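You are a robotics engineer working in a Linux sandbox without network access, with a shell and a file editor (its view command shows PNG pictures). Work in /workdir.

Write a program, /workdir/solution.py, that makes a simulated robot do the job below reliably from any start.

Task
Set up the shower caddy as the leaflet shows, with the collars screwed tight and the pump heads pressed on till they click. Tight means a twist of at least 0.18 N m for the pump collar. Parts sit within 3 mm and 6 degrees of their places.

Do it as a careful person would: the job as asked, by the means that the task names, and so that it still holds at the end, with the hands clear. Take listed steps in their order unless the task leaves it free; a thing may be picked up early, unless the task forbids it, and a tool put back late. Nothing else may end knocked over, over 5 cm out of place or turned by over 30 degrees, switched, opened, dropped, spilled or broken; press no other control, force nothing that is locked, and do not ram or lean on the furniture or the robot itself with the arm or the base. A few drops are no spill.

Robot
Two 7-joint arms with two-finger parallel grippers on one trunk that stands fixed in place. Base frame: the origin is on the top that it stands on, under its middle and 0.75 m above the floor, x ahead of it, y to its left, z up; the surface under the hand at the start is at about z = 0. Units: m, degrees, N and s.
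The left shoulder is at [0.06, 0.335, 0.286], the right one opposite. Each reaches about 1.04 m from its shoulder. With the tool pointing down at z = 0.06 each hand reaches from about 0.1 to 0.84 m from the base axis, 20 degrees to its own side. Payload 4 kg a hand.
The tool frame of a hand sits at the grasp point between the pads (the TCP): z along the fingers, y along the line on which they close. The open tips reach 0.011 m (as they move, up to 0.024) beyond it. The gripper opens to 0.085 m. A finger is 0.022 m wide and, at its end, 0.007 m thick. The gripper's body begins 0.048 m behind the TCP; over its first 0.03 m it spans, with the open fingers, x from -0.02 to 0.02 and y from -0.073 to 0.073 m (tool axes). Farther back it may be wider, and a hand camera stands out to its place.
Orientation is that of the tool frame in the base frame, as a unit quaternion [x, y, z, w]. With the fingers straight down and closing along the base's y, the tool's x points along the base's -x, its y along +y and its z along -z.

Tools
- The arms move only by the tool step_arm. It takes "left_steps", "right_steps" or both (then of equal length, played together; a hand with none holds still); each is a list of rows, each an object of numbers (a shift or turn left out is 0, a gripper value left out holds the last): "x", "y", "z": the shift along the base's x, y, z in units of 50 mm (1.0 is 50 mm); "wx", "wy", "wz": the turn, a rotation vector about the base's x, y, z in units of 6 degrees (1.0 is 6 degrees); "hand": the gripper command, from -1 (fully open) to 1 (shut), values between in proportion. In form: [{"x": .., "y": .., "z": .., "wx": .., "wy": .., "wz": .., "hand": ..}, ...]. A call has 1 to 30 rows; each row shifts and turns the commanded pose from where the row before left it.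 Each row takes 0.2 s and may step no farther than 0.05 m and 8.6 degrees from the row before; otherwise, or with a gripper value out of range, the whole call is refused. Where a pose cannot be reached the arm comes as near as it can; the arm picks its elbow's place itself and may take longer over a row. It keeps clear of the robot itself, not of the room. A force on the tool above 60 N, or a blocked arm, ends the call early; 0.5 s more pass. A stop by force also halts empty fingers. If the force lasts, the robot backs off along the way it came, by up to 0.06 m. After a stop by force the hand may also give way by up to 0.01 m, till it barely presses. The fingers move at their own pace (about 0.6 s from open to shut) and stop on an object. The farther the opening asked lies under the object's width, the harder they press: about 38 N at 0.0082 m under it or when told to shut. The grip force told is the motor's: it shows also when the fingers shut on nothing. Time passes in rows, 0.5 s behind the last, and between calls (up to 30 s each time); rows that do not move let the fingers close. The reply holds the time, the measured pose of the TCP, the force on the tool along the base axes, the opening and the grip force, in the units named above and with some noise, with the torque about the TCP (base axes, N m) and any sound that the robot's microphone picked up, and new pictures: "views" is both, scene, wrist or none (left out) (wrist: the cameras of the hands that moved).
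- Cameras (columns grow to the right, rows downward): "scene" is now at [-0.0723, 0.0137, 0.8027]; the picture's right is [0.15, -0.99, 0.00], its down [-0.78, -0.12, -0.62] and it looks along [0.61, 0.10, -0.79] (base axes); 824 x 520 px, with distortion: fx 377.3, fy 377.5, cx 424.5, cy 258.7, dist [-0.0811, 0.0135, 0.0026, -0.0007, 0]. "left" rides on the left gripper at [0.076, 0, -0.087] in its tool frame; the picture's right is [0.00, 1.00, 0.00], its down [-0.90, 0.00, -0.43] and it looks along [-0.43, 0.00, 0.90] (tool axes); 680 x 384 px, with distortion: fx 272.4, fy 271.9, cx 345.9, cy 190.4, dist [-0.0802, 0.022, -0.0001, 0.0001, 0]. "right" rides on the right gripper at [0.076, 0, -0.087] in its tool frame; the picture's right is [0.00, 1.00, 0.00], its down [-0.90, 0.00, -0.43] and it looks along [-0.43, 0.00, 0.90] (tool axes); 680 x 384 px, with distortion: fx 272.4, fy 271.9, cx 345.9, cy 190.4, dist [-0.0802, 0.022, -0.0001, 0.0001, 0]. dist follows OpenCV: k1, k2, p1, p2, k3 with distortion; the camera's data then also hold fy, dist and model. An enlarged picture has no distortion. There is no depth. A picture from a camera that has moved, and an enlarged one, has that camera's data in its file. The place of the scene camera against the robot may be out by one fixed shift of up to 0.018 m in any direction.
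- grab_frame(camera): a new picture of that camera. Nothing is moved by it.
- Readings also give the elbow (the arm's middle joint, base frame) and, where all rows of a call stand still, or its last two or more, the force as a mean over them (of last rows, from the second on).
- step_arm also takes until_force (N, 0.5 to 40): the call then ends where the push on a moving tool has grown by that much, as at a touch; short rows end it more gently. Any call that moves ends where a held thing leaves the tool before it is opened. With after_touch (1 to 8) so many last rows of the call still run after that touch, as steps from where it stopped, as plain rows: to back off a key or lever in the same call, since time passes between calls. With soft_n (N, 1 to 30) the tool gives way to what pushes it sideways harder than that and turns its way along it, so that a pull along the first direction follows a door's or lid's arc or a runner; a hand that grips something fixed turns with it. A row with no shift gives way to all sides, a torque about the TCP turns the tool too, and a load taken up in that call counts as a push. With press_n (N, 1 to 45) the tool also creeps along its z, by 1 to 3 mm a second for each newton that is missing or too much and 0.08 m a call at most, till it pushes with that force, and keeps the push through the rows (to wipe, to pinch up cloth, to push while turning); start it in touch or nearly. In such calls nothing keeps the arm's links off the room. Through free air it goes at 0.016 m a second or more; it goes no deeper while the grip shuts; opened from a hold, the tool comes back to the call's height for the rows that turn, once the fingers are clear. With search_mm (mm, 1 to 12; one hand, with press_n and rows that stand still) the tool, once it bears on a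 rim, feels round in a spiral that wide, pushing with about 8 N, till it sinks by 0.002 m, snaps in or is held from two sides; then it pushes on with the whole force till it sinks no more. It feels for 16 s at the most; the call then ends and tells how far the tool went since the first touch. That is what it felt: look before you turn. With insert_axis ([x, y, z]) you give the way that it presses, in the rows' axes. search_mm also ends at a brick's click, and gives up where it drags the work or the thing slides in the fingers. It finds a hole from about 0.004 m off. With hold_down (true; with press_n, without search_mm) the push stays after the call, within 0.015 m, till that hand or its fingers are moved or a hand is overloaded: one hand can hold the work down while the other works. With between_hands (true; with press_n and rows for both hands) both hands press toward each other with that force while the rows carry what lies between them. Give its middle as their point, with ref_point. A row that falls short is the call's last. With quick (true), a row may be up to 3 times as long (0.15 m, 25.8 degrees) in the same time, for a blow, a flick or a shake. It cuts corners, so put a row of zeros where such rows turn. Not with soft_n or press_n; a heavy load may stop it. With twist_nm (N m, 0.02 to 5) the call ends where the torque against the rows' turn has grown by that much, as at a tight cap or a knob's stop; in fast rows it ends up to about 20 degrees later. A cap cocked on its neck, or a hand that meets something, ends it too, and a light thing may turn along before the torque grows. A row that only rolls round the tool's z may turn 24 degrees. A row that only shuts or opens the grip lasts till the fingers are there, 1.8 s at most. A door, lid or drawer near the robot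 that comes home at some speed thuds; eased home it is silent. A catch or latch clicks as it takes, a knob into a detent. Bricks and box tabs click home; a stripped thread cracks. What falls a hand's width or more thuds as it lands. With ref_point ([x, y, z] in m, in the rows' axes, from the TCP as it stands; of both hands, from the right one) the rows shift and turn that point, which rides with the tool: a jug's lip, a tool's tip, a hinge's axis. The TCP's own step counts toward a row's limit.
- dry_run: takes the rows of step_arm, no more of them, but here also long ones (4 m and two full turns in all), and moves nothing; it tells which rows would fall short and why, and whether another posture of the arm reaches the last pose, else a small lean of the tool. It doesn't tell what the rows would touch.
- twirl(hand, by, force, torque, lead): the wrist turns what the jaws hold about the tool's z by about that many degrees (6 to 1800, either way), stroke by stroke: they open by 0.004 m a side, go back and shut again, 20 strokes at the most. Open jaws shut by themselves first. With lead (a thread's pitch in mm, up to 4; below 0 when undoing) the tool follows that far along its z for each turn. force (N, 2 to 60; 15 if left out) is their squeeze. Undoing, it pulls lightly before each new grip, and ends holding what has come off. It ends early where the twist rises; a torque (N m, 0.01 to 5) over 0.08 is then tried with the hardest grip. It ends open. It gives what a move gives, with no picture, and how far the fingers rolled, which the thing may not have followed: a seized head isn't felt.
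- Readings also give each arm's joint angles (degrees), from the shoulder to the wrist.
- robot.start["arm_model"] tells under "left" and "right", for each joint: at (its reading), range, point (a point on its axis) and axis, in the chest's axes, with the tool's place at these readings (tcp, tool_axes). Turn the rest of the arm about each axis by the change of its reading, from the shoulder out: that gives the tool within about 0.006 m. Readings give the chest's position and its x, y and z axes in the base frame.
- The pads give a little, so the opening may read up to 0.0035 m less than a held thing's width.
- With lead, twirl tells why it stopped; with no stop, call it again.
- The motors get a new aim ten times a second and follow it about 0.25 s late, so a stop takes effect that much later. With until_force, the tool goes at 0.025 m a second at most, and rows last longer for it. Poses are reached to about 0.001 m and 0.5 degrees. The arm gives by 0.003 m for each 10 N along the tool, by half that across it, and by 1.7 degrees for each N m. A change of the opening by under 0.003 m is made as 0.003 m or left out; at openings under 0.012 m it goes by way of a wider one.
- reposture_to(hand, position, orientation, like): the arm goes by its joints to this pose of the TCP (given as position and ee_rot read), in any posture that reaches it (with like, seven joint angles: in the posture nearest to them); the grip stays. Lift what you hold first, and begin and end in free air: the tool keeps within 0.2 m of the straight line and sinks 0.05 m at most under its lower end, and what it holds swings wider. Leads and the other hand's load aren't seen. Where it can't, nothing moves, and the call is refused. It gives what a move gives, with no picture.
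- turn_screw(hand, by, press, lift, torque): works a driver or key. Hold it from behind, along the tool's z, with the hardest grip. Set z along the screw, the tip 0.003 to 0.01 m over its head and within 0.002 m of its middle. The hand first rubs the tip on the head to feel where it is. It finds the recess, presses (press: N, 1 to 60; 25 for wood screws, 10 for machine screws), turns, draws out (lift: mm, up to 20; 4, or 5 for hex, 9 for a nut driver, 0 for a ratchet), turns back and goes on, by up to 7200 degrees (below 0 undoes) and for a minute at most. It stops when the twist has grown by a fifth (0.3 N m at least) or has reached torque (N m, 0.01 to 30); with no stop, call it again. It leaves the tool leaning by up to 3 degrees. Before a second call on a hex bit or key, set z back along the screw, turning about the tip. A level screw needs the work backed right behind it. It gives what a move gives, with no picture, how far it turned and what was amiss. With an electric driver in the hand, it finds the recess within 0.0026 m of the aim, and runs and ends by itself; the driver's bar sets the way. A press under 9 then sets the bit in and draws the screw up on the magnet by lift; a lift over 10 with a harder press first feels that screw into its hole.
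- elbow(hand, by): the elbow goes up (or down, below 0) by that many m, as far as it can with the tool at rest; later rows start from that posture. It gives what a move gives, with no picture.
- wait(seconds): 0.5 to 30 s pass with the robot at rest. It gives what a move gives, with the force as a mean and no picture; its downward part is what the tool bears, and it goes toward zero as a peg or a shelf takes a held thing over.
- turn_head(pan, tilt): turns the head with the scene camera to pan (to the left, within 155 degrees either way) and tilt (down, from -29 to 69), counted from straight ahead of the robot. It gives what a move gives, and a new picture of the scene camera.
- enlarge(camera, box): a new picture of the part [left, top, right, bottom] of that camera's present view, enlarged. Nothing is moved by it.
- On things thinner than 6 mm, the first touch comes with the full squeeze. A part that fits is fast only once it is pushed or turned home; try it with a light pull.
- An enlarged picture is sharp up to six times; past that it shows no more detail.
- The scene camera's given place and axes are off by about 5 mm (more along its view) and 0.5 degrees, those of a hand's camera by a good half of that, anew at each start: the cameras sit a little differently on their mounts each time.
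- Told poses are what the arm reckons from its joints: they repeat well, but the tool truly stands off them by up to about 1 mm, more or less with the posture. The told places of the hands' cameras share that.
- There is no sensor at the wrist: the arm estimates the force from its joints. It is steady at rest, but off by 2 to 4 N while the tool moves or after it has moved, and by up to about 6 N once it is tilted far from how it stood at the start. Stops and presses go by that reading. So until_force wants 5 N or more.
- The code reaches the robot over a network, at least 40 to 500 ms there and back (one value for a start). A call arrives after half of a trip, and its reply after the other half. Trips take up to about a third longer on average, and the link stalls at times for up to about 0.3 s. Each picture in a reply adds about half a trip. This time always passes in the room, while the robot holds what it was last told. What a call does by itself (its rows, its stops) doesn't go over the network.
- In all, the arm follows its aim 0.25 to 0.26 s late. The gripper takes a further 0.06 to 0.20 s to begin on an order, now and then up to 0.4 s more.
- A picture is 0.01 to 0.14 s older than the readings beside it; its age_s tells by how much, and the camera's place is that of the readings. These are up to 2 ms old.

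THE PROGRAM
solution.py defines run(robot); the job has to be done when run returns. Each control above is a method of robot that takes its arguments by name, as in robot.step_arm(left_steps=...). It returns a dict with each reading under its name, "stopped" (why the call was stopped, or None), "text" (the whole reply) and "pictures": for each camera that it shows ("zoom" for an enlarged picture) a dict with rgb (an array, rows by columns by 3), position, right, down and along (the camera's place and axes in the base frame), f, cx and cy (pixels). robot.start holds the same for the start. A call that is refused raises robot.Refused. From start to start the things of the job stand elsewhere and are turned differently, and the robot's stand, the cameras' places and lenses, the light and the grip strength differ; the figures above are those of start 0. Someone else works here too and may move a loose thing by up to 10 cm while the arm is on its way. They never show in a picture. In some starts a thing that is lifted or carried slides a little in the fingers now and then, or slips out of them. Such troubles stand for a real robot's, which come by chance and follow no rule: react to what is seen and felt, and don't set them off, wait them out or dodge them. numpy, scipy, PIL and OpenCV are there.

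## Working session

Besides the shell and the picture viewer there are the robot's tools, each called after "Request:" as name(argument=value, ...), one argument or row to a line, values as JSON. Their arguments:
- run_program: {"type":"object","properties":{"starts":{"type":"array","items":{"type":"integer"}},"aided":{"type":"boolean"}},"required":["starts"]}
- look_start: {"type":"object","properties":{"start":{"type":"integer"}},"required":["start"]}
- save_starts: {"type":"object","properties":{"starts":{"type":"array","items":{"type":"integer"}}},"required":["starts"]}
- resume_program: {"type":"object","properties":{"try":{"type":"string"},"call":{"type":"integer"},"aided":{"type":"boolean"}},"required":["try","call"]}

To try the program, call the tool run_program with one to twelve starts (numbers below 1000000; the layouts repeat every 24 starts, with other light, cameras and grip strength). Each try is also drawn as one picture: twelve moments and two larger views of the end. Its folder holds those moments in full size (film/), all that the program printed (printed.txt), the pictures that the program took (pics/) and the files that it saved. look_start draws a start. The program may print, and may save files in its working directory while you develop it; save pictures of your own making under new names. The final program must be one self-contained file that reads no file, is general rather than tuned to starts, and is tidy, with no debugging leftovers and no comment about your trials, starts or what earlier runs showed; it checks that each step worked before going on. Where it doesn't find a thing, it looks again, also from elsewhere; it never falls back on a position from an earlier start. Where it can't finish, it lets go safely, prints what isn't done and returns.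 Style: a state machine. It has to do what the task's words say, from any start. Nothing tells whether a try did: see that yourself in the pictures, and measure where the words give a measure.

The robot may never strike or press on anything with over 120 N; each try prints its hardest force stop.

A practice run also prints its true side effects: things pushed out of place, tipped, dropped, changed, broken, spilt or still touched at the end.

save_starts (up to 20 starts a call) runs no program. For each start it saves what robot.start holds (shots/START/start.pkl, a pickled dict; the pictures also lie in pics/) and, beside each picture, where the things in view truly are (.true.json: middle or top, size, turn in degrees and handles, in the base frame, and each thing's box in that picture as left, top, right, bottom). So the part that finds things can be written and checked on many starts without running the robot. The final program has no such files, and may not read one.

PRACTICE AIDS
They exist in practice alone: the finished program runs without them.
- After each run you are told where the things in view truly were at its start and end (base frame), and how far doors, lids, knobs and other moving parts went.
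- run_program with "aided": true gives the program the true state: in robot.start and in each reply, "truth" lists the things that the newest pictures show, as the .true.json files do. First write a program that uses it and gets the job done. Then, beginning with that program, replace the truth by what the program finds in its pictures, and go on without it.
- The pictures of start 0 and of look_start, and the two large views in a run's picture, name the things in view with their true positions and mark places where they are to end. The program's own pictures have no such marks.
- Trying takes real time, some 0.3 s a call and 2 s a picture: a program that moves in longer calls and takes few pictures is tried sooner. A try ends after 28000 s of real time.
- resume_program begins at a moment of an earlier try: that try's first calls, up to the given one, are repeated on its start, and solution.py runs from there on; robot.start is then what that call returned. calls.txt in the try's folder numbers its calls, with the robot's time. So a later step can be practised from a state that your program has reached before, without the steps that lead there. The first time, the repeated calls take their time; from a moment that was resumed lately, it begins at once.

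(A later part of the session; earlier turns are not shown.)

```bash
cd /workdir; sed -n 300,520p src/f_planning.py
```

```text
def in_air(arm, grip, tool):
    """A station with nothing under the part, as for a hand-over."""
    return Station(0, arm, grip, tool, round(min(grip.width + 0.012, OPEN), 3), grip.depth + 0.025, 0)


def mutual_room(first, second):
    """The room that each of two hands on one part has, coming or going past the other, less 2 mm for errors."""
    rooms = []
    for one, other in ((first, second), (second, first)):
        solids = hand_shape(round(other.grip.width, 3)).solids.moved(other.tool)
        for opening, by in ((one.grip.width, 0), (one.opening, 0), (one.opening, 0.015), (one.opening, one.back)):
            points, needs = hand_points(round(opening, 3))
            rooms.append(((solids.distances(apply(backed(one.tool, by), points)).min(0) - 2 * MM) / needs).min())
            if rooms[-1] < TIGHTEST:
                return 0
    return min(rooms)


def hand_overs(part, kind, takes, leaves, spaces, whim=0.0):
    """Plans in which one arm takes the part and the other puts it in its place."""
    symmetries = kind.symmetries[::max(len(kind.symmetries) // 8, 1)]
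    grasps = np.reshape([symmetries @ leave.grip.tool for leave in leaves], (-1, 4, 4))
    leaves = [leave for leave in leaves for _ in symmetries]
    probes = np.array([apply(grasp, hand_probes(leave.grip.width)) for grasp, leave in zip(grasps, leaves)])
    pairs = []
    for take in takes if leaves else ():
        grasp = inverse(part.pose) @ take.tool
        solids = hand_shape(round(take.grip.width, 3)).solids.moved(grasp)
        gaps = solids.distances(probes.reshape(-1, 3)).min(0).reshape(len(probes), -1).min(1)
        pairs += [(take.cost + leaves[i].cost + 3 * np.exp(-gaps[i] / 0.008) + whim * RANDOM.exponential(),
                   take, in_air(take.arm, take.grip, grasp), in_air(leaves[i].arm, leaves[i].grip, grasps[i]), leaves[i])
                  for i in np.argsort(-gaps)[:min((gaps > 0.005).sum(), 12)] if leaves[i].arm is not take.arm]
    for cost, take, give, receive, leave in sorted(pairs, key=lambda pair: pair[0])[:600]:
        if mutual_room(give, receive) > TIGHTEST:
            place = meeting_place(give, receive, spaces)
            if place is not None:
                then = Plan(cost, part, receive.tool, replace(receive, tool=place @ receive.tool), leave)
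                yield Plan(cost, part, give.tool, take, replace(give, tool=place @ give.tool), then)


def meeting_place(give, receive, spaces):
    """A pose of the part in the air at which both arms hold it with ease, or None."""
    places = frame(RANDOM.uniform((0.3, -0.2, 0.18), (0.65, 0.2, 0.34), (2000, 3)),
                   Rotation.random(2000, RANDOM).as_matrix())
    cost = 2 * places[:, 2, 3] + sum(posture_cost(hand.arm.kinematics, places @ tool) / 2
                                     for hand in (give, receive) for tool in (hand.tool, hand.clear))
    for place in places[np.argsort(cost)[:min(np.isfinite(cost).sum(), 25)]]:
        if all(spaces[one.arm].room(place @ np.array([one.tool, one.clear]), one.opening) > 2
               and Space(one.arm, other.arm.solids_at(place @ other.tool)).arm_gaps((place @ one.tool)[None]) > 0.04
               for one, other in ((give, receive), (receive, give))):
            return place
    return None


def resting_places(part, table, around):
    """Poses in which a part could be put down on free table: upright if it stands so, else the lowest first."""
    shape = part.shape
    grid = np.array(list(itertools.product(spaced(0.2, 0.8, 0.04), spaced(-0.6, 0.6, 0.04), [0.01])))
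    room = np.minimum(around.distances(grid).min(0), table.inset(grid) - 0.05) - shape.radius
    cost = norm(grid - part.middle) + norm(grid - (0.42, 0, 0)) - 5 * np.minimum(room, 0.07)
    places = grid[np.argsort(cost + 9 * (room < 0.02))[:12:3]]
    rests = frame(rotation=ON_ANY_FACE) @ frame(-shape.middle)
    heights = -apply(rests, shape.hull)[..., 2].min(1)
    foot = shape.hull[shape.hull[:, 2] < shape.hull[:, 2].min() + MM]
    stands = np.ptp(foot[:, :2], axis=0).min() > 0.6 * heights[0]
    for i, place in itertools.product(np.argsort(heights - stands * (np.arange(len(rests)) == 0)), places):
        yield frame(np.r_[place[:2], heights[i]]) @ yawed(12) @ rests[i]


def dense(start, end, extra_turns=0):
    """Close poses along a straight move."""
    length, angle = sweep(start, end, extra_turns, np.ones(1))[1]
    return sweep(start, end, extra_turns, np.linspace(0, 1, int(length / 0.014 + angle / 6) + 2))[0]


@dataclass
class Route:
    legs: list  # for each straight move, the poses of its rows
    joints: np.ndarray  # at its end


def plan_route(space, start, joints, goal, opening, load=np.zeros((0, 3)), tries=40):
    """A clear way between two poses, as low and direct as can be found; else None."""
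    points, needs = hand_points(round(opening, 3), coarse=True)
    points, needs = np.vstack([points, load]), np.r_[needs, np.full(len(load), 2 * MM)]
    ends = np.array([start, goal])
    spare = np.minimum(np.minimum((space.gaps(ends, points) - needs).min(1), space.arm_gaps(ends)), 0.015)

    def leg(first, joints, last):
        change = difference(first, last)
        if norm(change) < 1e-4:
            return Route([], joints)
        plumb = norm(np.delete(change, 2)) < 1e-4
        for extra_turns in (0, -np.sign(joints[6]) * space.kinematics.side):
            tools = dense(first, last, extra_turns)
            away = np.array([norm(apply(tools, points[::40]) - apply(end, points[::40])).mean(1) for end in ends])
            wanted = np.minimum((spare[:, None] - 2 * MM + 0.15 * away).min(0), 0 if plumb and not extra_turns else 0.015)
            if len(tools) > 80 or any(((space.gaps(tools[i:i + 8], points) - needs).min(1) < wanted[i:i + 8]).any()
                                      for i in range(0, len(tools), 8)):
                return None
            tracked = space.kinematics.track(joints, tools)
            if tracked:
                clear = (space.arm_gaps(tools, tracked[1]) > wanted).all()
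                return Route([paced(first, last, extra_turns)], tracked[0]) if clear else None
        return None

    def up_to(pose, height):
        return raised(pose, max(height - pose[2, 3], 0))

    def wander(pose):
        """A random pose higher up, perhaps farther back, to the side, leaning less or turned."""
        back, aside, upright, turned = RANDOM.random(4) < (0.4, 0.5, 0.5, 0.3)
        shift = aside * RANDOM.normal(size=3) * (0.07, 0.07, 0) - back * RANDOM.uniform(0, 0.1) * pose[:3, 2]
        swing = np.radians(angle_between(pose[:3, 2], -Z)) * unit(np.cross(pose[:3, 2], -Z))
        pose = nudged(pose, np.r_[shift, upright * RANDOM.uniform(0.2, 1.2) * swing]) @ at(yaw=turned * RANDOM.normal() * 70)
        return up_to(pose, min(pose[2, 3] + RANDOM.uniform(0, 0.22), 0.45))

    def joins(first, last):
        joints, margins = space.kinematics.solve(np.array([first, last]))
        return margins[1] > 0 and leg(first, joints[0], last)

    def detours():
        yield []
        for height in np.arange(min(start[2, 3], goal[2, 3]) + 0.02, 0.46, 0.03):
            yield [up_to(start, height), up_to(goal, height)]
        trees = [[start]], [[goal]]  # the clear chains of poses that lead away from each end
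        for side in [0, 1] * tries:
            chain, far = (tree[RANDOM.integers(len(tree))] for tree in (trees[side], trees[1 - side]))
            via = wander(chain[-1])
            if len(chain) < 4 and joins(chain[-1], via):
                trees[side].append(chain + [via])
                if joins(far[-1], via):
                    yield (chain[1:] + [via] + far[:0:-1])[::1 - 2 * side]

    for vias in detours():
        stops, route = [start, *vias, goal], Route([], joints)
        for first, last in zip(stops, stops[1:]):
            more = leg(first, route.joints, last)
            if more is None:
                break
            route = Route(route.legs + more.legs, more.joints)
        else:
            return route
    return None


def rehearse(plan, spaces, giver=Solids()):
    """Whether the arms get through the whole plan from where they are."""
    arm, take, leave, shape = plan.arm, plan.take, plan.leave, plan.part.shape
    space, joints = spaces[arm], arm.joints
    if not arm.load:
        crowded = space + giver + shape.solids.moved(take.tool @ inverse(plan.grasp))
        way = plan_route(crowded, arm.tool, joints, take.clear, take.opening)
        lifted = way and arm.kinematics.track(
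            way.joints, np.concatenate([dense(take.clear, take.tool), dense(take.tool, take.above)]))
        if not lifted or not leave:
            return bool(lifted)
        joints = lifted[0]
    way = plan_route(space, take.above, joints, leave.above, take.grip.width, apply(inverse(plan.grasp), shape.cloud))
    done = way and arm.kinematics.track(
        way.joints, np.concatenate([dense(leave.above, leave.tool), dense(leave.tool, leave.clear)]))
    return bool(done) and (not plan.then or rehearse(plan.then, spaces, arm.solids_at(leave.tool)))


def drags(part, kind, spaces, table):
    """Ways to slide a part that can't be taken to where it can, under the fingertips: arm, first and last pose."""
    cloud, middle = apply(part.pose, part.shape.cloud), part.middle
    top = np.r_[middle[:2], cloud[norm((cloud - middle)[:, :2]) < 0.016, 2].max()]
    yaws, leans = np.array(list(itertools.product(range(0, 360, 4), (-55, -45, -35, -20, 0, 20, 35, 45, 55))), float).T
    tools = backed(frame(top + 5 * MM * Z, turn(Z, yaws) @ DOWN @ turn(Y, leans)), tip_reach(SHUT) - 5 * MM)
    tools = shifted(tools, 6 * MM * np.sign(leans)[:, None] * tools[:, :3, 0])  # the pads' lower corners bear
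    tools = {arm: tools[[space.room(tool[None], SHUT) > 1 for tool in tools]] for arm, space in spaces.items()}
    shifts = np.concatenate([length * yawed(16)[:, :3, 0] for length in (0.025, 0.045, 0.08)])
    order = norm((middle + shifts)[:, :2] - (0.45, 0)) + 0.8 * norm(shifts) + RANDOM.uniform(0, 0.01, len(shifts))
    cloud[:, 2] = np.maximum(cloud[:, 2], cloud[:, 2].min() + 5 * MM)
    for enough, shift, (arm, space) in itertools.product((10, 1), shifts[np.argsort(order)], spaces.items()):
        way = np.linspace(0, 1, 6)[:, None] * shift
        gaps = space.gaps(frame(way), cloud)
        if gaps.min() < min(gaps[0].min() - MM, 3 * MM) or table.inset(middle + shift) < part.shape.radius:
            continue
        cost = sum(posture_cost(space.kinematics, raised(shifted(tools[arm], end), by))
                   for end in way[::5] for by in (0, 0.025))
        fitting = [tool for tool in tools[arm][np.argsort(cost)[:min(np.isfinite(cost).sum(), 40)]]
                   if space.room(shifted(tool, way[:0:-1]), SHUT) > 1]
        takes = kind.takes(space, shifted(part.pose, shift))
        if fitting and sum(bool(takes.best(index)) for index in np.argsort(takes.bounds.min(1))[:120]) >= enough:
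            for tool in fitting[:12]:
                if plan_route(space + part.solids, arm.tool, arm.joints, raised(tool, 0.025), SHUT):
                    yield arm, tool, shifted(tool, shift)


def viewpoints(arm, space, hiders, middle, probes, distance, slants, taken=(), variety=0.0):
    """Tool poses for a look at some points, best first, with their costs. taken: camera poses of earlier looks."""
    angles = np.array(list(itertools.product(range(0, 360, 20), slants, range(0, 360, 60))), float)
    rotations = turn(Z, angles[:, 0]) @ turn(Y, 180 - angles[:, 1]) @ turn(Z, angles[:, 2])
    cameras = frame(middle - distance * rotations[..., 2], rotations @ turn(X, -8))
    tools = cameras @ inverse(arm.mount)
    cost = posture_cost(arm.kinematics, tools) + norm(tools[:, :3, 3] - arm.tool[:3, 3])
    cost += np.abs(arm.kinematics.solve(tools)[0][:, 6] - arm.joints[6]) / 200
    cost += 30 * np.maximum(0.2 - np.minimum(tools[:, 0, 3], arm.kinematics.wrist(tools)[:, 0]), 0)
    for pose in taken:
        cost += 4 * np.exp(-(angle_between(middle - cameras[:, :3, 3], middle - pose[:3, 3]) / 25) ** 2)
        cost += variety * np.exp(-(angle_between(cameras[:, :3, 0], pose[:3, 0]) / 70) ** 2)
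    cost += np.repeat([8 * hiders.hide(eye, probes).mean() for eye in cameras[::6, :3, 3]], 6)
    points, needs = hand_points(arm.opening, coarse=True)
    for i in np.argsort(cost)[:np.isfinite(cost).sum()]:
        if min((space.gaps(tools[i, None], points) - needs).min(), space.arm_gaps(tools[i, None])[0]) > 0.012:
            yield cost[i], arm, tools[i]
```

```bash
cd /workdir; sed -n 1,330p src/h_job.py
```

```text
# -------------------------------------------------------------------- the job

POCKET_FLOOR = 8.0
THREAD = 9.2 * MM  # how far a collar sinks as it is screwed on
CLICK = 4.5 * MM  # how far a pump head sinks as it clicks on
TWIST = 0.33  # N m: well over what counts as tight
NUDGE = 0.044  # how far a thing that is no part of the job may be shifted
TRIES = 12  # setbacks that one step may have


class State(enum.Enum):
    SURVEY = enum.auto()  # find everything and correct the cameras
    CHOOSE = enum.auto()  # turn to the leaflet's next step
    FIND = enum.auto()  # make sure of a part for it
    PLAN = enum.auto()  # pick arm, grip and way
    DRAG = enum.auto()  # slide a part that no hand can take
    APPROACH = enum.auto()  # go to the part and see that it is there
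    GRASP = enum.auto()
    CARRY = enum.auto()
    OFFER = enum.auto()  # hold the part out for the other hand
    ALIGN = enum.auto()  # measure the part in the fingers against its seat
    AIM = enum.auto()  # measure a pump head against the stem itself
    LOWER = enum.auto()
    PUSH = enum.auto()  # a pump head, till it clicks or slides in the fingers
    RELEASE = enum.auto()
    CENTRE = enum.auto()  # see that a part which nothing guides lies in the middle of its place
    CHECK = enum.auto()  # see that the part sits
    TIGHTEN = enum.auto()  # a collar
    PRESS = enum.auto()  # a pump head that has not clicked, with the fingertips
    TURN = enum.auto()  # a pump head, till its nozzle points to the slots
    HOLD_UP = enum.auto()  # look again, higher up, at a part whose pose in the fingers is in doubt
    SET_DOWN = enum.auto()  # put a part on the table, to take it anew or to have it out of the way
    RECOVER = enum.auto()  # see what the hands still hold
    TAKE_STOCK = enum.auto()  # see what a mishap has moved, and find every part that is missing
    UNCOVER = enum.auto()  # shift the leaflet's stand a little if it lies toppled and a part is missing
    INSPECT = enum.auto()  # look over the whole caddy
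    FINISH = enum.auto()
    DONE = enum.auto()


@dataclass(eq=False)
class Step:
    """One line of the leaflet, for one part."""
    kind: Kind
    seat: np.ndarray  # in the caddy's frame
    entry: float  # from this far above the place where it is let go, the part goes straight down
    slack: float  # it has gone in once it is this near to that place
    guide: "Step" = None  # the earlier step whose part it has to meet
    drop: float = 0.0  # how far above its seat it is let go
    fastening: State = None  # what brings it down from there, if it does not fall by itself
    free: bool = False  # its seat has no rim
    part: Thing = None  # once one sits there
    fast: bool = False  # screwed tight or clicked on
    miss: np.ndarray = 0.0  # by how much it has come to rest beside where it was aimed
    done: bool = False
    flawed: bool = False  # its part does not seem to sit right, but can't be taken out again
    tries: int = 0

    @property
    def rest(self):
        """Where its part should be once it is let go, in the caddy's frame."""
        return raised(self.seat, self.drop if self.fastening and not self.fast else 0)


def leaflet_steps(kinds):
    bottles = [Step(kinds[colour + " bottle"], at(x, ROW_Y, POCKET_FLOOR), 0.031, 0.010)
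               for colour, x in zip(ORDER, BOTTLE_X)]
    tubes = [Step(kinds["tube"], bottle.seat @ at(z=111.4), 0.108, 0.008, bottle) for bottle in bottles]
    collars = [Step(kinds["collar"], bottle.seat @ at(z=97.5), 0.048, 0.004, bottle, THREAD, State.TIGHTEN)
               for bottle in bottles]
    heads = [Step(kinds["head"], bottle.seat @ at(z=136.5, yaw=-90), 0.0145, 0.0049, bottle, CLICK, State.PRESS)
             for bottle in bottles]
    plates = [Step(kinds[colour + " plate"], at(x, SLOT_Y, 18), 0.016, 0.004, drop=0.005)
              for colour, x in zip(ORDER, BOTTLE_X)]
    dish = Step(kinds["dish"], at(DISH_X, 0, 22), 0.017, 0.004)
    grid = Step(kinds["grid"], dish.seat @ at(z=15), 0.016, 0.004, dish)
    soap = Step(kinds["soap"], grid.seat @ at(z=15), 0.012, 0.012, grid, free=True)
    brush = Step(kinds["brush"], at(BRUSH_X, ROW_Y, POCKET_FLOOR), 0.031, 0.010)
    return bottles + tubes + collars + heads + plates + [dish, grid, soap, brush]


class Job:
    """The state machine. Each state is the method of its name, which returns the next state or raises a Setback."""

    def __init__(self, robot):
        self.rig, self.kinds = Rig(robot), make_kinds()
        self.steps = leaflet_steps(self.kinds)
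        self.world = World(self.rig, [Thing(step.kind.name, step.kind.shape) for step in self.steps])
        self.step = self.steps[0]
        self.part = self.move = self.slide = None
        self.given = None  # the station at which a hand holds the part out
        self.target = None  # the pose at which the part is let go
        self.fumbles = 0  # setbacks since a part was last taken
        self.surveyed = self.uncovered = self.inspected = self.disturbed = self.given_up = False

    @property
    def holder(self):
        return next((arm for arm in self.rig.arms if arm.load), None)

    @property
    def loose_parts(self):
        held = [arm.load for arm in self.rig.arms]
        return [part for part in self.world.parts if part not in self.world.placed and part not in held]

    @property
    def seat(self):
        return self.world.caddy.pose @ self.step.seat

    @property
    def resting_pose(self):
        return self.world.caddy.pose @ self.step.rest

    def covered(self, step):
        """Whether a later step's part already sits on this one's."""
        return any(other.part and norm((other.seat - step.seat)[:2, 3]) < MM
                   for other in self.steps[self.steps.index(step) + 1:])

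    def after(self, setback):
        """The state that follows a setback."""
        print(f"{self.step.kind.name}: {setback}")
        self.step.tries += 1
        self.fumbles += 1
        if self.step.tries > TRIES + 3:
            return State.DONE
        self.given_up, self.inspected = self.step.tries > TRIES, False
        self.disturbed |= isinstance(setback, Mishap) or self.step.tries % 3 == 0
        return State.RECOVER if self.surveyed else State.FINISH if self.given_up else State.SURVEY

    def survey(self):
        for arm in self.rig.arms:
            arm.straight(raised(arm.tool, 0.40 - arm.tool[2, 3]))
        for arm in self.rig.arms:
            arm.reposture(arm.home)
        self.world.survey_fixtures()
        self.world.survey_parts()
        self.surveyed, self.disturbed = True, not all(part.sure for part in self.world.parts)
        return State.TAKE_STOCK if self.disturbed else State.CHOOSE

    def choose(self):
        open_steps = [step for step in self.steps if not step.done]
        if not open_steps:
            return State.FINISH if self.inspected else State.INSPECT
        self.step = open_steps[0]
        return State.CHECK if self.step.part else State.FIND

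    def seek(self, part):
        seats = [self.world.caddy.pose @ step.rest for step in self.steps if step.kind.name == part.name and not step.part]
        return self.world.seek(part, seats)

    def find(self):
        step = self.step
        loose = [part for part in self.loose_parts if part.name == step.kind.name]
        if not any(part.sure for part in loose):
            if not self.seek(min(loose, key=lambda part: (part.pose is None, part.last is None))):
                raise Setback("it is not to be found")
        for part in loose:
            if part.sure and not step.free and self.verdict(part.pose):
                step.part = part
                self.world.placed.append(part)
                return State.CHECK
        return State.PLAN

    def held_station(self):
        """The station at which the holding arm now is."""
        arm = self.holder
        return in_air(arm, Grip(inverse(arm.hold), arm.width, 0).measured(arm.load.shape), arm.tool)

    def moves_in_hand(self, poses, entry):
        """Plans that bring the held part to one of some poses."""
        take, part = self.held_station(), self.holder.load
        leaves = Stations(self.world.space(take.arm, part), [take.grip], poses, entry, 0.008)
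        return [Plan(leave.cost, part, take.grip.tool, take, leave) for leave in leaves.each_pose()]

    def in_the_way(self):
        """The loose parts that lie where the step's part has to go in."""
        step = self.step
        sweep = apply(raised(self.seat, np.linspace(0, step.drop + step.entry, 8)), step.kind.shape.cloud).reshape(-1, 3)
        return [part for part in self.loose_parts if part.sure and part.solids.distances(sweep).min() < 2 * MM]

    def plan(self):
        step, kind, arms, holder, blockers = self.step, self.step.kind, self.rig.arms, self.holder, self.in_the_way()
        if holder and (blockers or holder.load.name != kind.name):
            return State.SET_DOWN
        parts = [holder.load] if holder else blockers or [p for p in self.loose_parts if p.sure and p.name == kind.name]
        wanted = [part for part in parts if part.name == kind.name and len(blockers) < 2]
        goals, whim = raised(self.seat, step.drop) @ kind.symmetries, 0.3 * step.tries
        spaces = {part: {arm: self.world.space(arm, part) for arm in arms} for part in parts}
        takes, leaves = {}, {}
        for part, arm in itertools.product(parts, arms):
            takes[part, arm] = self.kinds[part.name].takes(spaces[part][arm], part.pose)
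            leaves[part, arm] = Stations(spaces[part][arm], kind.grips, goals, step.entry, 0.008)

        def each_take(part):
            return [self.held_station()] if holder else [take for arm in arms for take in takes[part, arm].each_grip()]

        def direct():
            if holder:
                return self.moves_in_hand(goals, step.entry)
            return heapq.merge(*(transfers(part, takes[part, arm], leaves[part, arm], whim, 0.3 * arm.parked)
                                 for part, arm in itertools.product(wanted, arms)))

        def by_both_hands():
            for part in wanted:
                last = [leave for arm in arms for leave in leaves[part, arm].each_grip()]
                yield from hand_overs(part, kind, each_take(part), last, spaces[part], whim)

        def by_the_table():
            yield from sorted(Plan(take.cost + whim * RANDOM.exponential(), part, inverse(part.pose) @ take.tool, take)
                              for part in parts if not holder for take in each_take(part))

        for move in itertools.chain(*(itertools.islice(way(), 25) for way in (direct, by_both_hands, by_the_table))):
            if rehearse(move, spaces[move.part]):
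                self.move, self.part = move, move.part
                return State.CARRY if holder else State.APPROACH
        if holder:
            return State.SET_DOWN
        if not all(arm.parked for arm in arms):
            self.world.park_both()
            raise Setback("there is no way to it from where the arms stood")
        for self.part in parts:
            self.slide = next(drags(self.part, self.kinds[self.part.name], spaces[self.part], self.world.table), None)
            if self.slide:
                return State.DRAG
        for part in parts:
            part.lose()
        raise Setback("there is no way to move it")

    def confirm(self, arm):
        """See that the part is still where it was, and measure its pose."""
        part, world, scene = self.part, self.world, self.rig.overview()
        world.views = self.rig.stereo(arm, dome(part.middle, 1.2 * part.shape.radius + 0.01))
        flat = not self.holder and np.abs(part.pose[2, :3]).max() > 0.9999
        doubt = (2, 2, 0.3, 0.5, 0.5, 3) if flat else (2, 2, 1, 2, 2, 3)
        finding = world.sight(part, world.views, doubt, ringed(part.pose, 4 * MM), np.eye(3))
        if finding.fits:
            part.pose, part.scene = finding.pose, scene
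            scene.robot += part.solids.grown(0.02)
            world.check_way_up(part, world.views)
        elif not self.holder:
            part.lose()
            raise Mishap("it is not where it was")

    def drag(self):
        (arm, first, last), part = self.slide, self.part
        if not self.world.travel(arm, raised(first, 0.025), SHUT, tries=200):
            raise Setback("there is no way to it")
        self.confirm(arm)
        part.sure, self.world.views = False, []
        if arm.feel(raised(first, -0.016), -Z):
            shift = (last - first)[:3, 3]
            arm.step(as_rows(arm.tool, paced(arm.tool, shifted(arm.tool, shift), stride=0.004)),
                     press_n=10, insert_axis=[0, 0, -1])
            part.pose = shifted(part.pose, (arm.tool - first)[:3, 3] * (1, 1, 0))
        part.last = part.pose
        arm.straight(raised(arm.tool, 0.028), 0.015)
        raise Mishap("it had to be slid along")

    def approach(self):
        move = self.move
        if not self.world.travel(move.arm, backed(self.part.pose @ move.grasp, move.take.back), move.take.opening, 200):
            raise Setback("there is no way to it")
        self.confirm(move.arm)
        return State.GRASP

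    def grasp(self):
        move, part, giver = self.move, self.part, self.holder
        arm, take, tool = move.arm, move.take, part.pose @ move.grasp
        self.world.views = []
        met = arm.feel(tool, tool[:3, 2], force=8) and arm.error(tool) > 0.004
        if not met and not giver and take.grip.depth < 4 * MM:  # a flat thing: the fingertips go down to what it lies on
            arm.feel(raised(tool, -0.005), -Z)
        if not met:
            arm.grip(0)
        if met or not -4.5 * MM < arm.width - take.grip.width < 2.5 * MM:
            arm.grip(take.opening)
            arm.straight(backed(tool, take.back), 0.015)
            part.sure = bool(giver)
            raise Mishap("the fingers met something on the way") if met else Setback("the fingers missed it")
        planned = inverse(move.grasp)  # the pads centre the part and square it; the rest stays as it was
        arm.load, arm.hold = part, nudged(planned, difference(inverse(arm.tool) @ part.pose, planned) * (1, 0, 1, 0, 1, 0))
        arm.held_width, self.fumbles, self.inspected = arm.width, 0, False
        if giver:
            self.let_go(giver, self.given)
            self.world.park(giver)
        else:
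            arm.straight(raised(arm.tool, take.rise), 0.015)
        return State.CARRY if move.leave else State.SET_DOWN

    def let_go(self, arm, station):
        arm.load = None
        arm.grip(station.opening)
        arm.straight(backed(arm.tool, station.back), 0.02)
        self.world.views = []

    def carry(self):
        move, arm = self.move, self.move.arm
        if not self.world.travel(arm, raised(move.goal @ inverse(arm.hold), move.leave.rise), tries=200):
            raise Setback("there is no way to carry it")
        return State.OFFER if move.then else State.ALIGN

    def offer(self):
        arm, part = self.move.arm, self.part
        views = self.rig.stereo(arm, dome(part.middle, 1.2 * part.shape.radius + 0.01))
        self.world.sight_load(arm, views, self.step.kind.wobble, self.fumbles > 0)
        self.given, self.move = self.move.leave, self.move.then
        return State.APPROACH

    def seen_seat(self, views):
        """The seat as some pictures show it: over the part that has to be met, or midway to it for a free part."""
        step, world = self.step, self.world
        world.track_caddy(views)
        if not step.guide:
            return self.seat
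        guide = world.sight(step.guide.part, views, (1, 1, 0.3, 0.1, 0.1, 0.5))
        if guide.seen > 0.3 and guide.colour < -0.2 and not guide.fits:
            raise Mishap("the part that it goes on is not in its place")
        return shifted(self.seat, (guide.pose - step.guide.part.pose)[:3, 3] * (1, 1, 0) / (2 if step.free else 1))

    def align(self):
        arm, step, part, world = self.move.arm, self.step, self.part, self.world
        symmetry = inverse(raised(self.seat, step.drop)) @ self.move.goal
        for wary in (self.fumbles > 0, False, False):
            views = self.rig.stereo(arm, np.vstack([apply(part.pose, part.shape.hull),
                                                    dome(apply(self.seat, part.shape.middle), part.shape.radius + 0.025)]))
            world.sight_load(arm, views, step.kind.wobble, wary)
            self.target = shifted(self.seen_seat(views[:1]), step.drop * Z - step.miss) @ symmetry
            tool = self.target @ inverse(arm.hold)
            if arm.error(raised(tool, step.entry)) < 4 * MM:
```

```bash
cd /workdir; sed -n 330,620p src/h_job.py
```

```text
            if arm.error(raised(tool, step.entry)) < 4 * MM:
                break
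            way = raised(tool, np.linspace(step.slack / 2, step.entry, 4))
            if arm.error(way[-1]) > 0.06 or world.space(arm, part).room(way, arm.width) < 0.3:
                raise Setback("it has slid too far in the fingers")
            arm.straight(raised(tool, step.entry), 0.01)
        return State.AIM if step.fastening is State.PRESS else State.LOWER

    def aim(self):
        arm, head, world, place = self.move.arm, self.part, self.world, self.target[:3, 3] + 0.01 * Z
        stem = next(step.part for step in self.steps if step.guide is self.step.guide)
        stem.pose = shifted(stem.pose, (self.target - stem.pose)[:3, 3] * (1, 1, 0))
        world.views = self.rig.stereo(arm, dome(place - 0.025 * Z, 0.06))
        shift, doubt = world.misalignment(head, stem)
        for _ in range(2):
            if doubt > 0.65 * MM:
                world.look(place, 0.06, 0.25, (60, 72), [self.rig.other(arm)], variety=3, ignore=[head, stem])
                shift, doubt = world.misalignment(head, stem)
        world.park(self.rig.other(arm))
        self.target = shifted(self.target, shift)
        return State.LOWER

    @property
    def height(self):
        """How far the held part still is above the place where it is let go."""
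        return (self.part.pose - self.target)[2, 3]

    def lower(self):
        arm, step, tool = self.move.arm, self.step, self.target @ inverse(self.move.arm.hold)
        arm.heard = ""
        if not arm.feel(raised(tool, step.entry - 0.005), -Z):
            arm.feel(raised(tool, -0.003), -Z)
        if self.height > step.slack and arm.has_load:
            arm.push_down(10, 1, slant=0, search_mm=4)
            arm.ease(slant=0)
        arm.check_load()
        if step.fastening is State.PRESS:
            return State.PUSH
        if self.height > step.slack:
            arm.straight(raised(arm.tool, step.entry - self.height), 0.015)
            raise Setback("it does not go in")
        return State.RELEASE

    def push(self):
        arm = self.move.arm
        arm.push_down(18, 1)
        if self.height < -0.015 and "snap" not in arm.heard:
            arm.straight(raised(arm.tool, self.step.entry - self.height), 0.015)
            raise Mishap("there is no stem under it")
        for force in range(22, 43, 4):
            if "snap" not in arm.heard and self.height > -CLICK - 2 * MM:
                arm.push_down(force, 1)
        self.step.fast = "snap" in arm.heard
        arm.ease()
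        return State.RELEASE

    def release(self):
        leave, slid = self.move.leave, max(-self.height, 0)
        self.step.part = self.part
        self.world.placed.append(self.part)
        self.part.pose = self.resting_pose
        self.let_go(self.move.arm, replace(leave, back=leave.back + slid))
        return State.CENTRE if self.step.free else State.CHECK

    def centre(self):
        step, part, world = self.step, self.step.part, self.world
        for _ in range(2):
            world.look(part.middle, 0.085, 0.2, (10, 22), [self.move.arm], variety=3, ignore=[part])
        seat = self.seen_seat(world.views)
        finding = world.sight(part, world.views, (2, 2, 0.3, 0.3, 0.3, 3), ringed(part.pose, 3 * MM))
        miss = (finding.pose - seat)[:3, 3] * (1, 1, 0)
        if not finding.fits or norm(miss) < min(1.2 + 0.2 * step.tries, 2) * MM:
            return State.CHECK
        world.placed.remove(part)
        part.pose, step.part, step.miss = finding.pose, None, np.clip(step.miss + 0.7 * miss, -2.5 * MM, 2.5 * MM)
        raise Setback("it is off the middle")

    def verdict(self, pose):
        """The state that follows if the step's part is at this pose; None if it is out of its place."""
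        step, off = self.step, inverse(self.seat) @ pose
        if step.kind.sits(pose, self.seat) and (step.fast or not step.fastening):
            return State.CHOOSE
        leaning = angle_between(off[:3, 2], Z) > (35 if step.fastening is State.PRESS else 6)
        if not step.fastening or leaning or norm(off[:2, 3]) > 4 * MM or not -3 * MM < off[2, 3] < step.drop + 5 * MM:
            return None
        if step.fastening is State.PRESS and step.fast and abs(heading(off[:3, 0])) > 3:
            return State.TURN
        return step.fastening

    def check(self):
        step, part, world = self.step, self.step.part, self.world
        part.pose = self.resting_pose
        middle, radius = part.middle, 1.2 * part.shape.radius + 0.02
        arm = min(self.rig.arms, key=lambda arm: norm(arm.tool[:3, 3] - middle))
        if norm(arm.tool[:3, 3] - middle) < 0.15:
            world.views.append(self.rig.shoot(arm, dome(middle, radius)))
        else:
            world.look(middle, radius, 0.25, (10, 22, 33, 45), ignore=[part])
        world.views.append(self.rig.glance(dome(middle, radius)))
        starts = [part.pose @ at(yaw=yaw) for yaw in (range(-24, 25, 6) if step.fastening is State.PRESS else [0])]
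        finding = world.sight(part, world.views[-2:], (1.5, 1.5, 1.5, 3, 3, 3), starts)
        state = self.verdict(finding.pose) if finding.fits else None
        if state is (step.fastening if step.fastening and not step.fast else State.CHOOSE):
            part.pose = finding.pose
        else:
            world.examine(part)
            found, part.pose = part.pose, self.resting_pose
            world.track_caddy(world.views[-3:-1] + [self.rig.glance(dome(world.caddy.middle, 0.19))])
            part.pose = found
            state = self.verdict(part.pose) if part.sure else None
        stuck = state is not State.CHOOSE and (step.fast or self.covered(step))
        step.tries += stuck
        step.flawed = stuck and (not state or step.tries > TRIES / 2)
        if step.flawed:
            state = State.CHOOSE
        if not state:
            world.placed.remove(part)
            part.last, step.part = self.resting_pose, None
            raise (Setback if part.sure else Mishap)("it does not sit in its place")
        if state is State.CHOOSE:
            part.pose, part.sure, step.done = self.seat, True, True
        return state

    def reach_over(self, place, depth, count, opening):
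        """Bring the handier hand over a place, in one of count turns; gives it and its pose with the tips at depth."""
        tools = backed(place @ yawed(count) @ frame(rotation=DOWN), tip_reach(opening) - depth)
        options = [(cost + abs(arm.kinematics.solve(tool)[0][6]) / 100 + 3 * arm.error(tool), arm, tool)
                   for arm in self.rig.arms for tool, cost in zip(tools, posture_cost(arm.kinematics, tools))]
        for _, arm, tool in sorted(options, key=lambda option: option[0])[:8]:
            if self.world.travel(arm, raised(tool, 0.05 if opening > SHUT else 0.02), opening):
                self.world.views, arm.heard = [], ""
                return arm, tool
        raise Setback("there is no way to get at it")

    def tighten(self):
        step, opening = self.step, 0.05
        arm, tool = self.reach_over(raised(self.seat, 0.012), 0, 24, opening)
        if not arm.feel(tool, -Z, force=8):
            for by in [-540] * step.fast + [720] * 3:  # one that is fast too high up is undone first
                text = arm.call("twirl", hand=arm.name, by=by, force=20, torque=TWIST, lead=3 if by > 0 else -3)["text"]
                step.fast = by > 0 and "rose to the torque" in text
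                arm.grip(opening)
                if step.fast:
                    break
                arm.straight(frame(tool[:3, 3], arm.tool[:3, :3]))
        arm.straight(raised(arm.tool, 0.05), 0.015)
        if not step.fast:
            raise Setback("it does not get tight")
        return State.CHECK

    def press(self):
        step = self.step
        arm, tool = self.reach_over(raised(self.seat, HEAD_TOP + CLICK), 0, 12, SHUT)
        if arm.feel(raised(tool, -CLICK - 0.003), -Z):
            for force in (30, 45, 45):
                if "snap" not in arm.heard:
                    arm.push_down(force, 2)
            step.fast = step.fast or "snap" in arm.heard or (tool - arm.tool)[2, 3] > CLICK - MM
            arm.ease()
        arm.step(as_rows(arm.tool, paced(arm.tool, raised(arm.tool, 0.01), stride=0.004)))
        arm.straight(raised(tool, 0.018), 0.01, opening=0.04)
        if not step.fast:
            raise Setback("it does not click")
        return State.CHECK

    def turn(self):
        yaw, opening = heading((inverse(self.seat) @ self.step.part.pose)[:3, 0]), 0.04
        arm, tool = self.reach_over(raised(self.seat, HEAD_TOP) @ at(yaw=yaw), 0.012, 2, opening)
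        if not arm.feel(tool, -Z, force=8):
            arm.grip(0)
            arm.step(as_rows(arm.tool, paced(arm.tool, arm.tool @ at(yaw=yaw))) + [{}, {}])
            arm.grip(opening)
        arm.straight(raised(arm.tool, 0.025), 0.015)
        return State.CHECK

    def hold_up(self):
        arm, part = self.holder, self.holder.load
        self.world.travel(arm, raised(arm.tool, 0.04))
        views = self.rig.stereo(arm, dome(part.middle, 2 * part.shape.radius))
        self.world.sight_load(arm, views, self.kinds[part.name].wobble, True)
        return State.RECOVER

    def set_down(self):
        arm, part, world = self.holder, self.holder.load, self.world
        places = list(resting_places(part, world.table, world.obstacles(part)))
        for fall, poses in itertools.product((0, 0.012, 0.03), places):
            for move in self.moves_in_hand(raised(poses, fall), 0.02)[:3]:
                if world.travel(arm, raised(move.leave.above, 0 if part.sure else 2 * part.shape.radius)):
                    arm.feel(raised(move.leave.tool, -0.005), -Z)
                    self.let_go(arm, move.leave)
                    part.last, part.sure = part.pose, False
                    raise Mishap("it had to be put down")
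        if self.given_up:  # it goes down where it is, till it rests on something
            arm.feel(raised(arm.tool, -arm.tool[2, 3]), -Z)
            self.let_go(arm, self.held_station())
        raise Setback("there is no free place to put it down")

    def recover(self):
        for arm in self.rig.arms:
            if arm.load:
                arm.grip(0)
                if not arm.has_load:
                    arm.load.lose()
                    arm.load, self.disturbed = None, True
        if self.holder:
            self.world.park(self.rig.other(self.holder))
            if self.given_up or self.fumbles > 3:
                return State.SET_DOWN
            if not self.holder.load.sure:
                return State.HOLD_UP
        if self.given_up:
            return State.FINISH
        return State.TAKE_STOCK if self.disturbed else State.PLAN if self.holder else State.CHOOSE

    def doubt_placed_parts(self):
        """Reopen the steps whose parts the latest pictures do not show in their seats."""
        for step in self.steps:
            if step.done and not self.covered(step):
                finding = self.world.sight(step.part, self.world.views, (1.5, 1.5, 1.5, 2, 2, 2))
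                step.done = finding.seen < 0.3 or finding.fits and step.kind.sits(finding.pose, step.part.pose)

    def take_stock(self):
        world = self.world
        world.review()
        self.doubt_placed_parts()
        for part in self.loose_parts:
            finding = part.sure and world.sight(part, world.views, (2, 2, 1, 2, 2, 3))
            if finding and finding.seen > 0.3 and not finding.fits:
                part.last, part.sure = part.pose, False
        for part in sorted(self.loose_parts, key=lambda part: -part.shape.radius):
            if not (part.sure or self.seek(part) or self.holder or self.uncovered) and world.leaflet.pose[2, 2] < 0.5:
                return State.UNCOVER
        self.disturbed = False
        return State.PLAN if self.holder else State.CHOOSE

    def uncover(self):
        world, stand, opening = self.world, self.world.leaflet, 0.025
        takes = sorted(take for arm in self.rig.arms
                       for take in self.kinds["leaflet"].takes(world.space(arm, stand), stand.pose).each_grip())
        take = next((take for take in takes if world.travel(take.arm, take.clear, opening)), None)
        if take is None:
            raise Setback("there is no way to the leaflet's stand")
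        arm, before = take.arm, stand.pose
        world.first_view.robot += stand.solids
        for part in self.loose_parts:
            if part.pose is None and part.last is None:  # to be sought first where the edge of the stand's foot lay
                part.last = before @ frame(stand.shape.hull[:, 0].min() * X)
        hinge = before @ frame(stand.shape.hull[stand.shape.hull[:, 2].argmax()])
        shift = frame(NUDGE * unit(before[:3, 2] * (1, 1, 0)))
        up, down = (hinge @ frame(rotation=turn(Y, tilt)) @ inverse(hinge) @ take.tool for tilt in (-6, 6))
        if not arm.feel(take.tool, take.tool[:3, 2], force=8):
            arm.grip(0)
            self.uncovered = arm.width > 0.5 * MM
            stops = [arm.tool, up, shift @ up, shift @ down]
            for first, last in zip(stops, stops[1:]):
                arm.step(as_rows(first, dense(first, last)), until_force=12)
            stand.pose = arm.tool @ inverse(take.tool) @ before
        self.let_go(arm, replace(take, opening=opening))
        world.park(arm)
        for _ in range(3):
            world.look(stand.middle, stand.shape.radius, 0.45, (15, 28, 40), ignore=[stand])
        stand.pose = world.sight(stand, world.views, (8, 8, 5, 2, 2, 3), reaches=(20, 12, 6, 3, 2)).pose
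        return State.TAKE_STOCK

    def inspect(self):
        world = self.world
        world.views = []
        for _ in range(3):
            world.look(world.caddy.middle + 0.04 * Z, 0.19, 0.36, (22, 33, 45), ignore=[world.caddy, *world.placed])
        world.track_caddy(world.views)
        self.doubt_placed_parts()
        self.inspected = True
        return State.CHOOSE

    def finish(self):
        self.world.park_both()
        return State.DONE


def run(robot):
    job, state = Job(robot), State.SURVEY
    while state is not State.DONE:
        try:
            state = getattr(job, state.name.lower())()
        except (Setback, robot.Refused, ValueError) as setback:
            state = job.after(setback)
    undone = [step.kind.name for step in job.steps if step.flawed or not step.done]
    print("not done: " + ", ".join(undone) if undone else "the caddy is set up")
```

```bash
cd /workdir; cat dev/rebuild.py; cat dev/t6.py; cat scratch/cases.txt; cat dev/resume2.py dev/stop3.py; cat build.sh; cat scratch/ed.py; ls -t scratch | head -20; nproc; free -g
```

```text
# rebuild the world of a clean (unlogged) run from its pictures
import os; os.environ['OMP_NUM_THREADS']='1'
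exec(open('/workdir/dev/base.py').read())
import json, pickle, sys, glob, time
sys.path.insert(0,'/workdir/dev'); from shots import index
class FR:
    Refused=KeyError
    def __init__(s,start): s.start=start
def pic(path):
    d=json.load(open(path[:-4]+'.json')); d['rgb']=cv2.imread(path)[...,::-1].copy(); return d
class Clean:
    def __init__(s,run):
        s.run=run; s.idx=index(run); layout=int(run.split('start')[1])%24
        start=pickle.load(open(f'/workdir/shots/{layout}/start.pkl','rb'))
        s.start=start; s.job=job=Job(FR(start)); s.w=job.world; s.rig=job.rig
        for a in s.rig.arms: s.put(a,a.home)
        f=f'/workdir/scratch/state_{run}.pkl'
        if not os.path.exists(f): s.survey(); pickle.dump(([(t.pose,t.sure) for t in s.w.fixtures+s.w.parts],[(c.mount,c.table) for c in s.cams],s.w.table.sides),open(f,'wb'))
        things,cams,sides=pickle.load(open(f,'rb')); w=s.w
        for t,(p,u) in zip(w.fixtures+w.parts,things): t.pose,t.sure=p,u
        for c,(m,t) in zip(s.cams,cams): c.mount[:]=m; c.table=t
        w.tray.shape=tray_shape(); w.unknown=Solids(); w.table=Table.__new__(Table); w.table.sides=sides; job.surveyed=True
        w.first_view=s.view(5); w.first_view.robot+=solids_of(w.parts)
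    @property
    def cams(s): return [s.rig.scene]+[a.camera for a in s.rig.arms]
    def put(s,a,tool): a.tool=tool; a.elbow=a.kinematics.elbows(tool); a.joints=a.kinematics.solve(tool)[0]
    def view(s,n,arm=None,keep=False):
        p=pic([x for x in s.idx if x[0]==n][0][2]); pos=np.array(p['position'])
        if not keep:
            for a in s.rig.arms: s.put(a,a.home)
        if pos[2]>0.7 and pos[0]<0.1: v=View(p,s.rig.scene,s.rig.solids); v.n=n; v.arm=None; return v
        told=View(p,Camera()).told
        if arm is None:
            if s.job.surveyed:
                arm=max(s.rig.arms,key=lambda a:sum(np.prod(edge_support(t.shape,t.pose,[View(p,a.camera)],solids_of(s.w.others(t)))) for t in s.w.others()))
            else: arm=min(s.rig.arms,key=lambda a:posture_cost(a.kinematics,(told@inverse(a.told_mount))[None])[0])
        s.put(arm,told@inverse(arm.told_mount)); v=View(p,arm.camera,s.rig.solids); v.n=n; v.arm=arm; return v
    def survey(s):
        ns=[x[0] for x in s.idx]; scene=[i for i,x in enumerate(s.idx) if i>6 and json.load(open(x[2][:-4]+'.json'))['position'][2]>0.7]
        ns=ns[:scene[0]-1]; head,extra,tail=ns[:14],ns[14:-10],ns[-10:]; q=head+tail; w=s.w
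        s.rig.overview=lambda:s.view(q.pop(0)); s.rig.glance=lambda p:s.view(q.pop(0)); s.rig.shoot=lambda a,p:s.view(q.pop(0),a)
        def look(m,r,d,sl,arms=None,**k):
            if arms: w.views.append(s.view(q.pop(0),arms[0]))
            elif extra: w.views.append(s.view(extra.pop(0)))
        w.look=look; w.survey_fixtures(); w.survey_parts()
    def done(s,count,order=None):
        for st in s.job.steps[:count]:
            st.part=[p for p in s.job.loose_parts if p.name==st.kind.name][0]; s.w.placed.append(st.part)
            st.part.pose=s.w.caddy.pose@st.seat; st.fast=bool(st.fastening); st.done=True; st.part.sure=True
def P(p): return 'None' if p is None else f"{(p[:3,3]*1000).round(1).tolist()} y{heading(p[:3,0]):.1f} t{angle_between(p[:3,2],Z):.1f}"
def F(f): return f and f'{P(f.pose)} p{f.support:.2f} c{f.colour:.2f} e{f.edge:.2f} s{f.score:.2f} seen{f.seen:.1f}'
if __name__=='__main__' and len(sys.argv)>1 and sys.argv[0].endswith('rebuild.py'):
    c=Clean(sys.argv[1])
    for t in c.w.fixtures[:4]+[p for p in c.w.parts if p.name in('head','orange bottle')]: print(t.name,P(t.pose),t.sure)
# planner on randomly dropped parts: t6.py kindsubstring count [seed] [near]
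exec(open('/workdir/dev/offline.py').read())
import sys,time,collections
names=['018_start2','018_start4','018_start8','018_start13','018_start18','018_start19','018_start22','020_start3']
runs={}
def rests(shape):
    h=ConvexHull(shape.hull); com=shape.skin[:,:3].T@shape.skin[:,6]/shape.skin[:,6].sum(); out=[]
    eq=np.unique(h.equations.round(3),axis=0)
    from scipy.spatial import Delaunay
    for e in eq:
        n=unit(e[:3]); d=shape.hull@n; foot=shape.hull[d>d.max()-0.3*MM]
        R=Rotation.align_vectors([[0,0,-1]],[n])[0].as_matrix()
        try: ok=Delaunay((foot@R.T)[:,:2]).find_simplex((R@com)[:2])>=0
        except Exception: ok=False
        if ok: out.append((R,ConvexHull((foot@R.T)[:,:2]).volume**0.5/(d.max()-com@n)))
    return out
rng=np.random.default_rng(int(sys.argv[3]) if len(sys.argv)>3 else 0); near=float(sys.argv[4]) if len(sys.argv)>4 else 0.15
res=collections.Counter()
for key in sys.argv[1].split(','):
  for k in range(int(sys.argv[2])):
    name=names[rng.integers(len(names))]
    if name not in runs: r=Run.__new__(Run); r.R=[q for q in pickle.load(open(f'/workdir/runs/{name}/rec.pkl','rb')) if q[0] not in('view','sight')]; runs[name]=r
    run=runs[name]; steps=leaflet_steps()
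    cands=[r for r in run.R if r[0]=='state' and r[2]=='plan' and key in steps[r[6]].kind.name and not any(l[0] is not None for l in r[7]['loads'])]
    r=cands[rng.integers(len(cands))]; job=job_at(run,r[1],'plan'); w=job.world
    same=[p for p in job.loose_parts if p.name==job.step.kind.name and p.sure]; part=same[0]
    for p in same[1:]: p.sure=False
    R=rests(part.shape); wt=np.array([x[1] for x in R]); j=rng.choice(len(R),p=wt/wt.sum()); around=w.obstacles(part)
    while True:
        pose=frame(rotation=turn(Z,rng.uniform(0,360))@R[j][0]); pose[:3,3]=w.caddy.middle+np.r_[rng.uniform(-0.3,0.3,2),0]
        pose[2,3]-=apply(pose,part.shape.hull)[:,2].min(); cl=apply(pose,part.shape.cloud)
        gap=around.distances(cl).min()
        if gap>0.001 and w.caddy.solids.distances(cl).min()<near and w.table.inset(pose[:3,3])>0.05: break
    part.pose=pose; t=time.time()
    try:
        s=job.plan(); out='drag' if s is State.DRAG else 'pickup' if not job.move.leave else 'handover' if job.move.then else 'direct'
    except Setback as e: out='NONE'
    res[key,out]+=1
    if out not in('direct','handover') or time.time()-t>40: print(name,r[1],part.name,(pose[:3,3]*1000).round().tolist(),'up',pose[2,:3].round(2).tolist(),f'gap {gap*1000:.0f}',out,f'{time.time()-t:.0f}s',flush=True)
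print(sorted(res.items()))
[dict(run='039_start125',t=852.8,done=10,until=12,arm=0,peg=1),
 dict(run='039_start123',t=913,done=10,until=12,arm=0,peg=2,lost=1,setbacks=7),
 dict(run='039_start124',t=265,done=2,until=3,arm=1)]


import pickle as _pk, json as _js
def _pic(path):
    d = _js.load(open(path + '.json')); d['rgb'] = cv2.imread(path + '.png')[..., ::-1].copy(); return d
_CASE = {}
def _restore(s):
    name, w = _CASE['run'], s.world
    r = s.rig.robot.wait(seconds=0.5)
    for a in s.rig.arms: a.read(r)
    things, cams, sides = _pk.load(open(f'/workdir/scratch/state_{name}.pkl', 'rb'))
    for t, (p, u) in zip(w.fixtures + w.parts, things): t.pose, t.sure = p, u
    for c, (m, t) in zip([s.rig.scene] + [a.camera for a in s.rig.arms], cams): c.mount[:] = m; c.table = t
    w.tray.shape = tray_shape(); w.unknown = Solids(); w.table = Table.__new__(Table); w.table.sides = sides; s.surveyed = True
    first = sorted(__import__('glob').glob(f'/workdir/runs/{name}/pics/0[01]?_scene.png'))[1]
    w.first_view = View(_pic(first[:-4]), s.rig.scene, sum((a.solids_at(a.home) for a in s.rig.arms), s.rig.feet) + solids_of(w.parts))
    s.rig.overview(); heads = [p for p in w.parts if p.name == 'head']; pegs = [p.pose for p in heads]
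    for st in s.steps[:_CASE['done']]:
        st.part = [p for p in s.loose_parts if p.name == st.kind.name][0]; w.placed.append(st.part)
        st.part.pose = w.caddy.pose @ st.seat; st.fast = bool(st.fastening); st.done = st.part.sure = True
    s.step = s.steps[_CASE['done']]; s.part = part = [p for p in s.loose_parts if p.name == s.step.kind.name][0]
    if 'peg' in _CASE: heads[2].pose = pegs[_CASE['peg']]
    del s.steps[_CASE['until']:]; s.inspect = lambda: State.FINISH
    arm = s.rig.arms[_CASE['arm']]
    if _CASE.get('lost'):
        arm.load, arm.hold, arm.held_width = part, at(z=28) @ frame(rotation=DOWN), 0.0225; part.pose = arm.tool @ arm.hold
        return State.RECOVER
    goals = raised(s.seat, s.step.drop) @ s.step.kind.symmetries
    grip, goal = min(((g, goal) for g in s.step.kind.grips for goal in goals), key=lambda x: arm.error(raised(x[1] @ x[0].tool, s.step.entry)))
    arm.load, arm.hold, arm.held_width = part, inverse(grip.tool), arm.width; part.pose = arm.tool @ arm.hold
    leave = Station(0, arm, grip, goal @ grip.tool, round(grip.width + 0.016, 3), grip.depth + 0.008, s.step.entry)
    s.move = Plan(0, part, grip.tool, leave, leave)
    return State.ALIGN
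_init = Job.__init__
def _ji(s, robot):
    cases = eval(open('/workdir/scratch/cases.txt').read())
    _CASE.update(min(cases, key=lambda c: abs(c['t'] - robot.start['t']))); name = _CASE['run']
    robot.start = _pk.load(open(f'/workdir/shots/{int(name.split("start")[1]) % 24}/start.pkl', 'rb')); _init(s, robot)
    for a in s.rig.arms: a.lens = View(_pic(f'/workdir/runs/{name}/pics/000_{a.name}'), a.camera)
Job.__init__ = _ji
Job.survey = _restore


_after = Job.after
def _af(s, setback):
    s.n1 = getattr(s, 'n1', 0) + 1; r = _after(s, setback)
    return State.DONE if s.n1 > _CASE.get('setbacks', 0) else r
Job.after = _af
#!/bin/bash
# ./build.sh final | dev [extra.py]
cd /workdir
if [ "$1" = final ]; then cat src/*.py > solution.py; else cat src/*.py $2 dev/hook.py > solution.py; fi
python3 -m py_compile solution.py && wc -l solution.py
def sub(path, old, new, count=1):
    s=open(path).read(); assert s.count(old)>=1, (path, old[:60]); assert count!=1 or s.count(old)==1,(path,'multi',old[:60]); open(path,'w').write(s.replace(old,new))
def between(path, a, b, new):
    s=open(path).read(); assert s.count(a)==1,(path,a,s.count(a)); i=s.index(a); j=len(s) if b is None else s.index(b,i+1); open(path,'w').write(s[:i]+new+s[j:])
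A,B,C,D,E,F,G,H=['/workdir/src/'+n+'.py' for n in 'a_geometry b_models c_vision d_search e_robot f_planning g_world h_job'.split()]
o.png
state_045_start128.pkl
a.txt
state_045_start127.pkl
state_045_start131.pkl
final_v2.py
t10b.txt
state_039_start129.pkl
t10a.txt
state_038_start114.pkl
state_039_start122.pkl
state_038_start113.pkl
state_039_start121.pkl
state_037_start112.pkl
state_039_start120.pkl
state_037_start111.pkl
state_038_start119.pkl
state_037_start110.pkl
state_038_start118.pkl
state_037_start109.pkl
2
               total        used        free      shared  buff/cache   available
Mem:               3           0           3           0           0           3
Swap:              0           0           0
```

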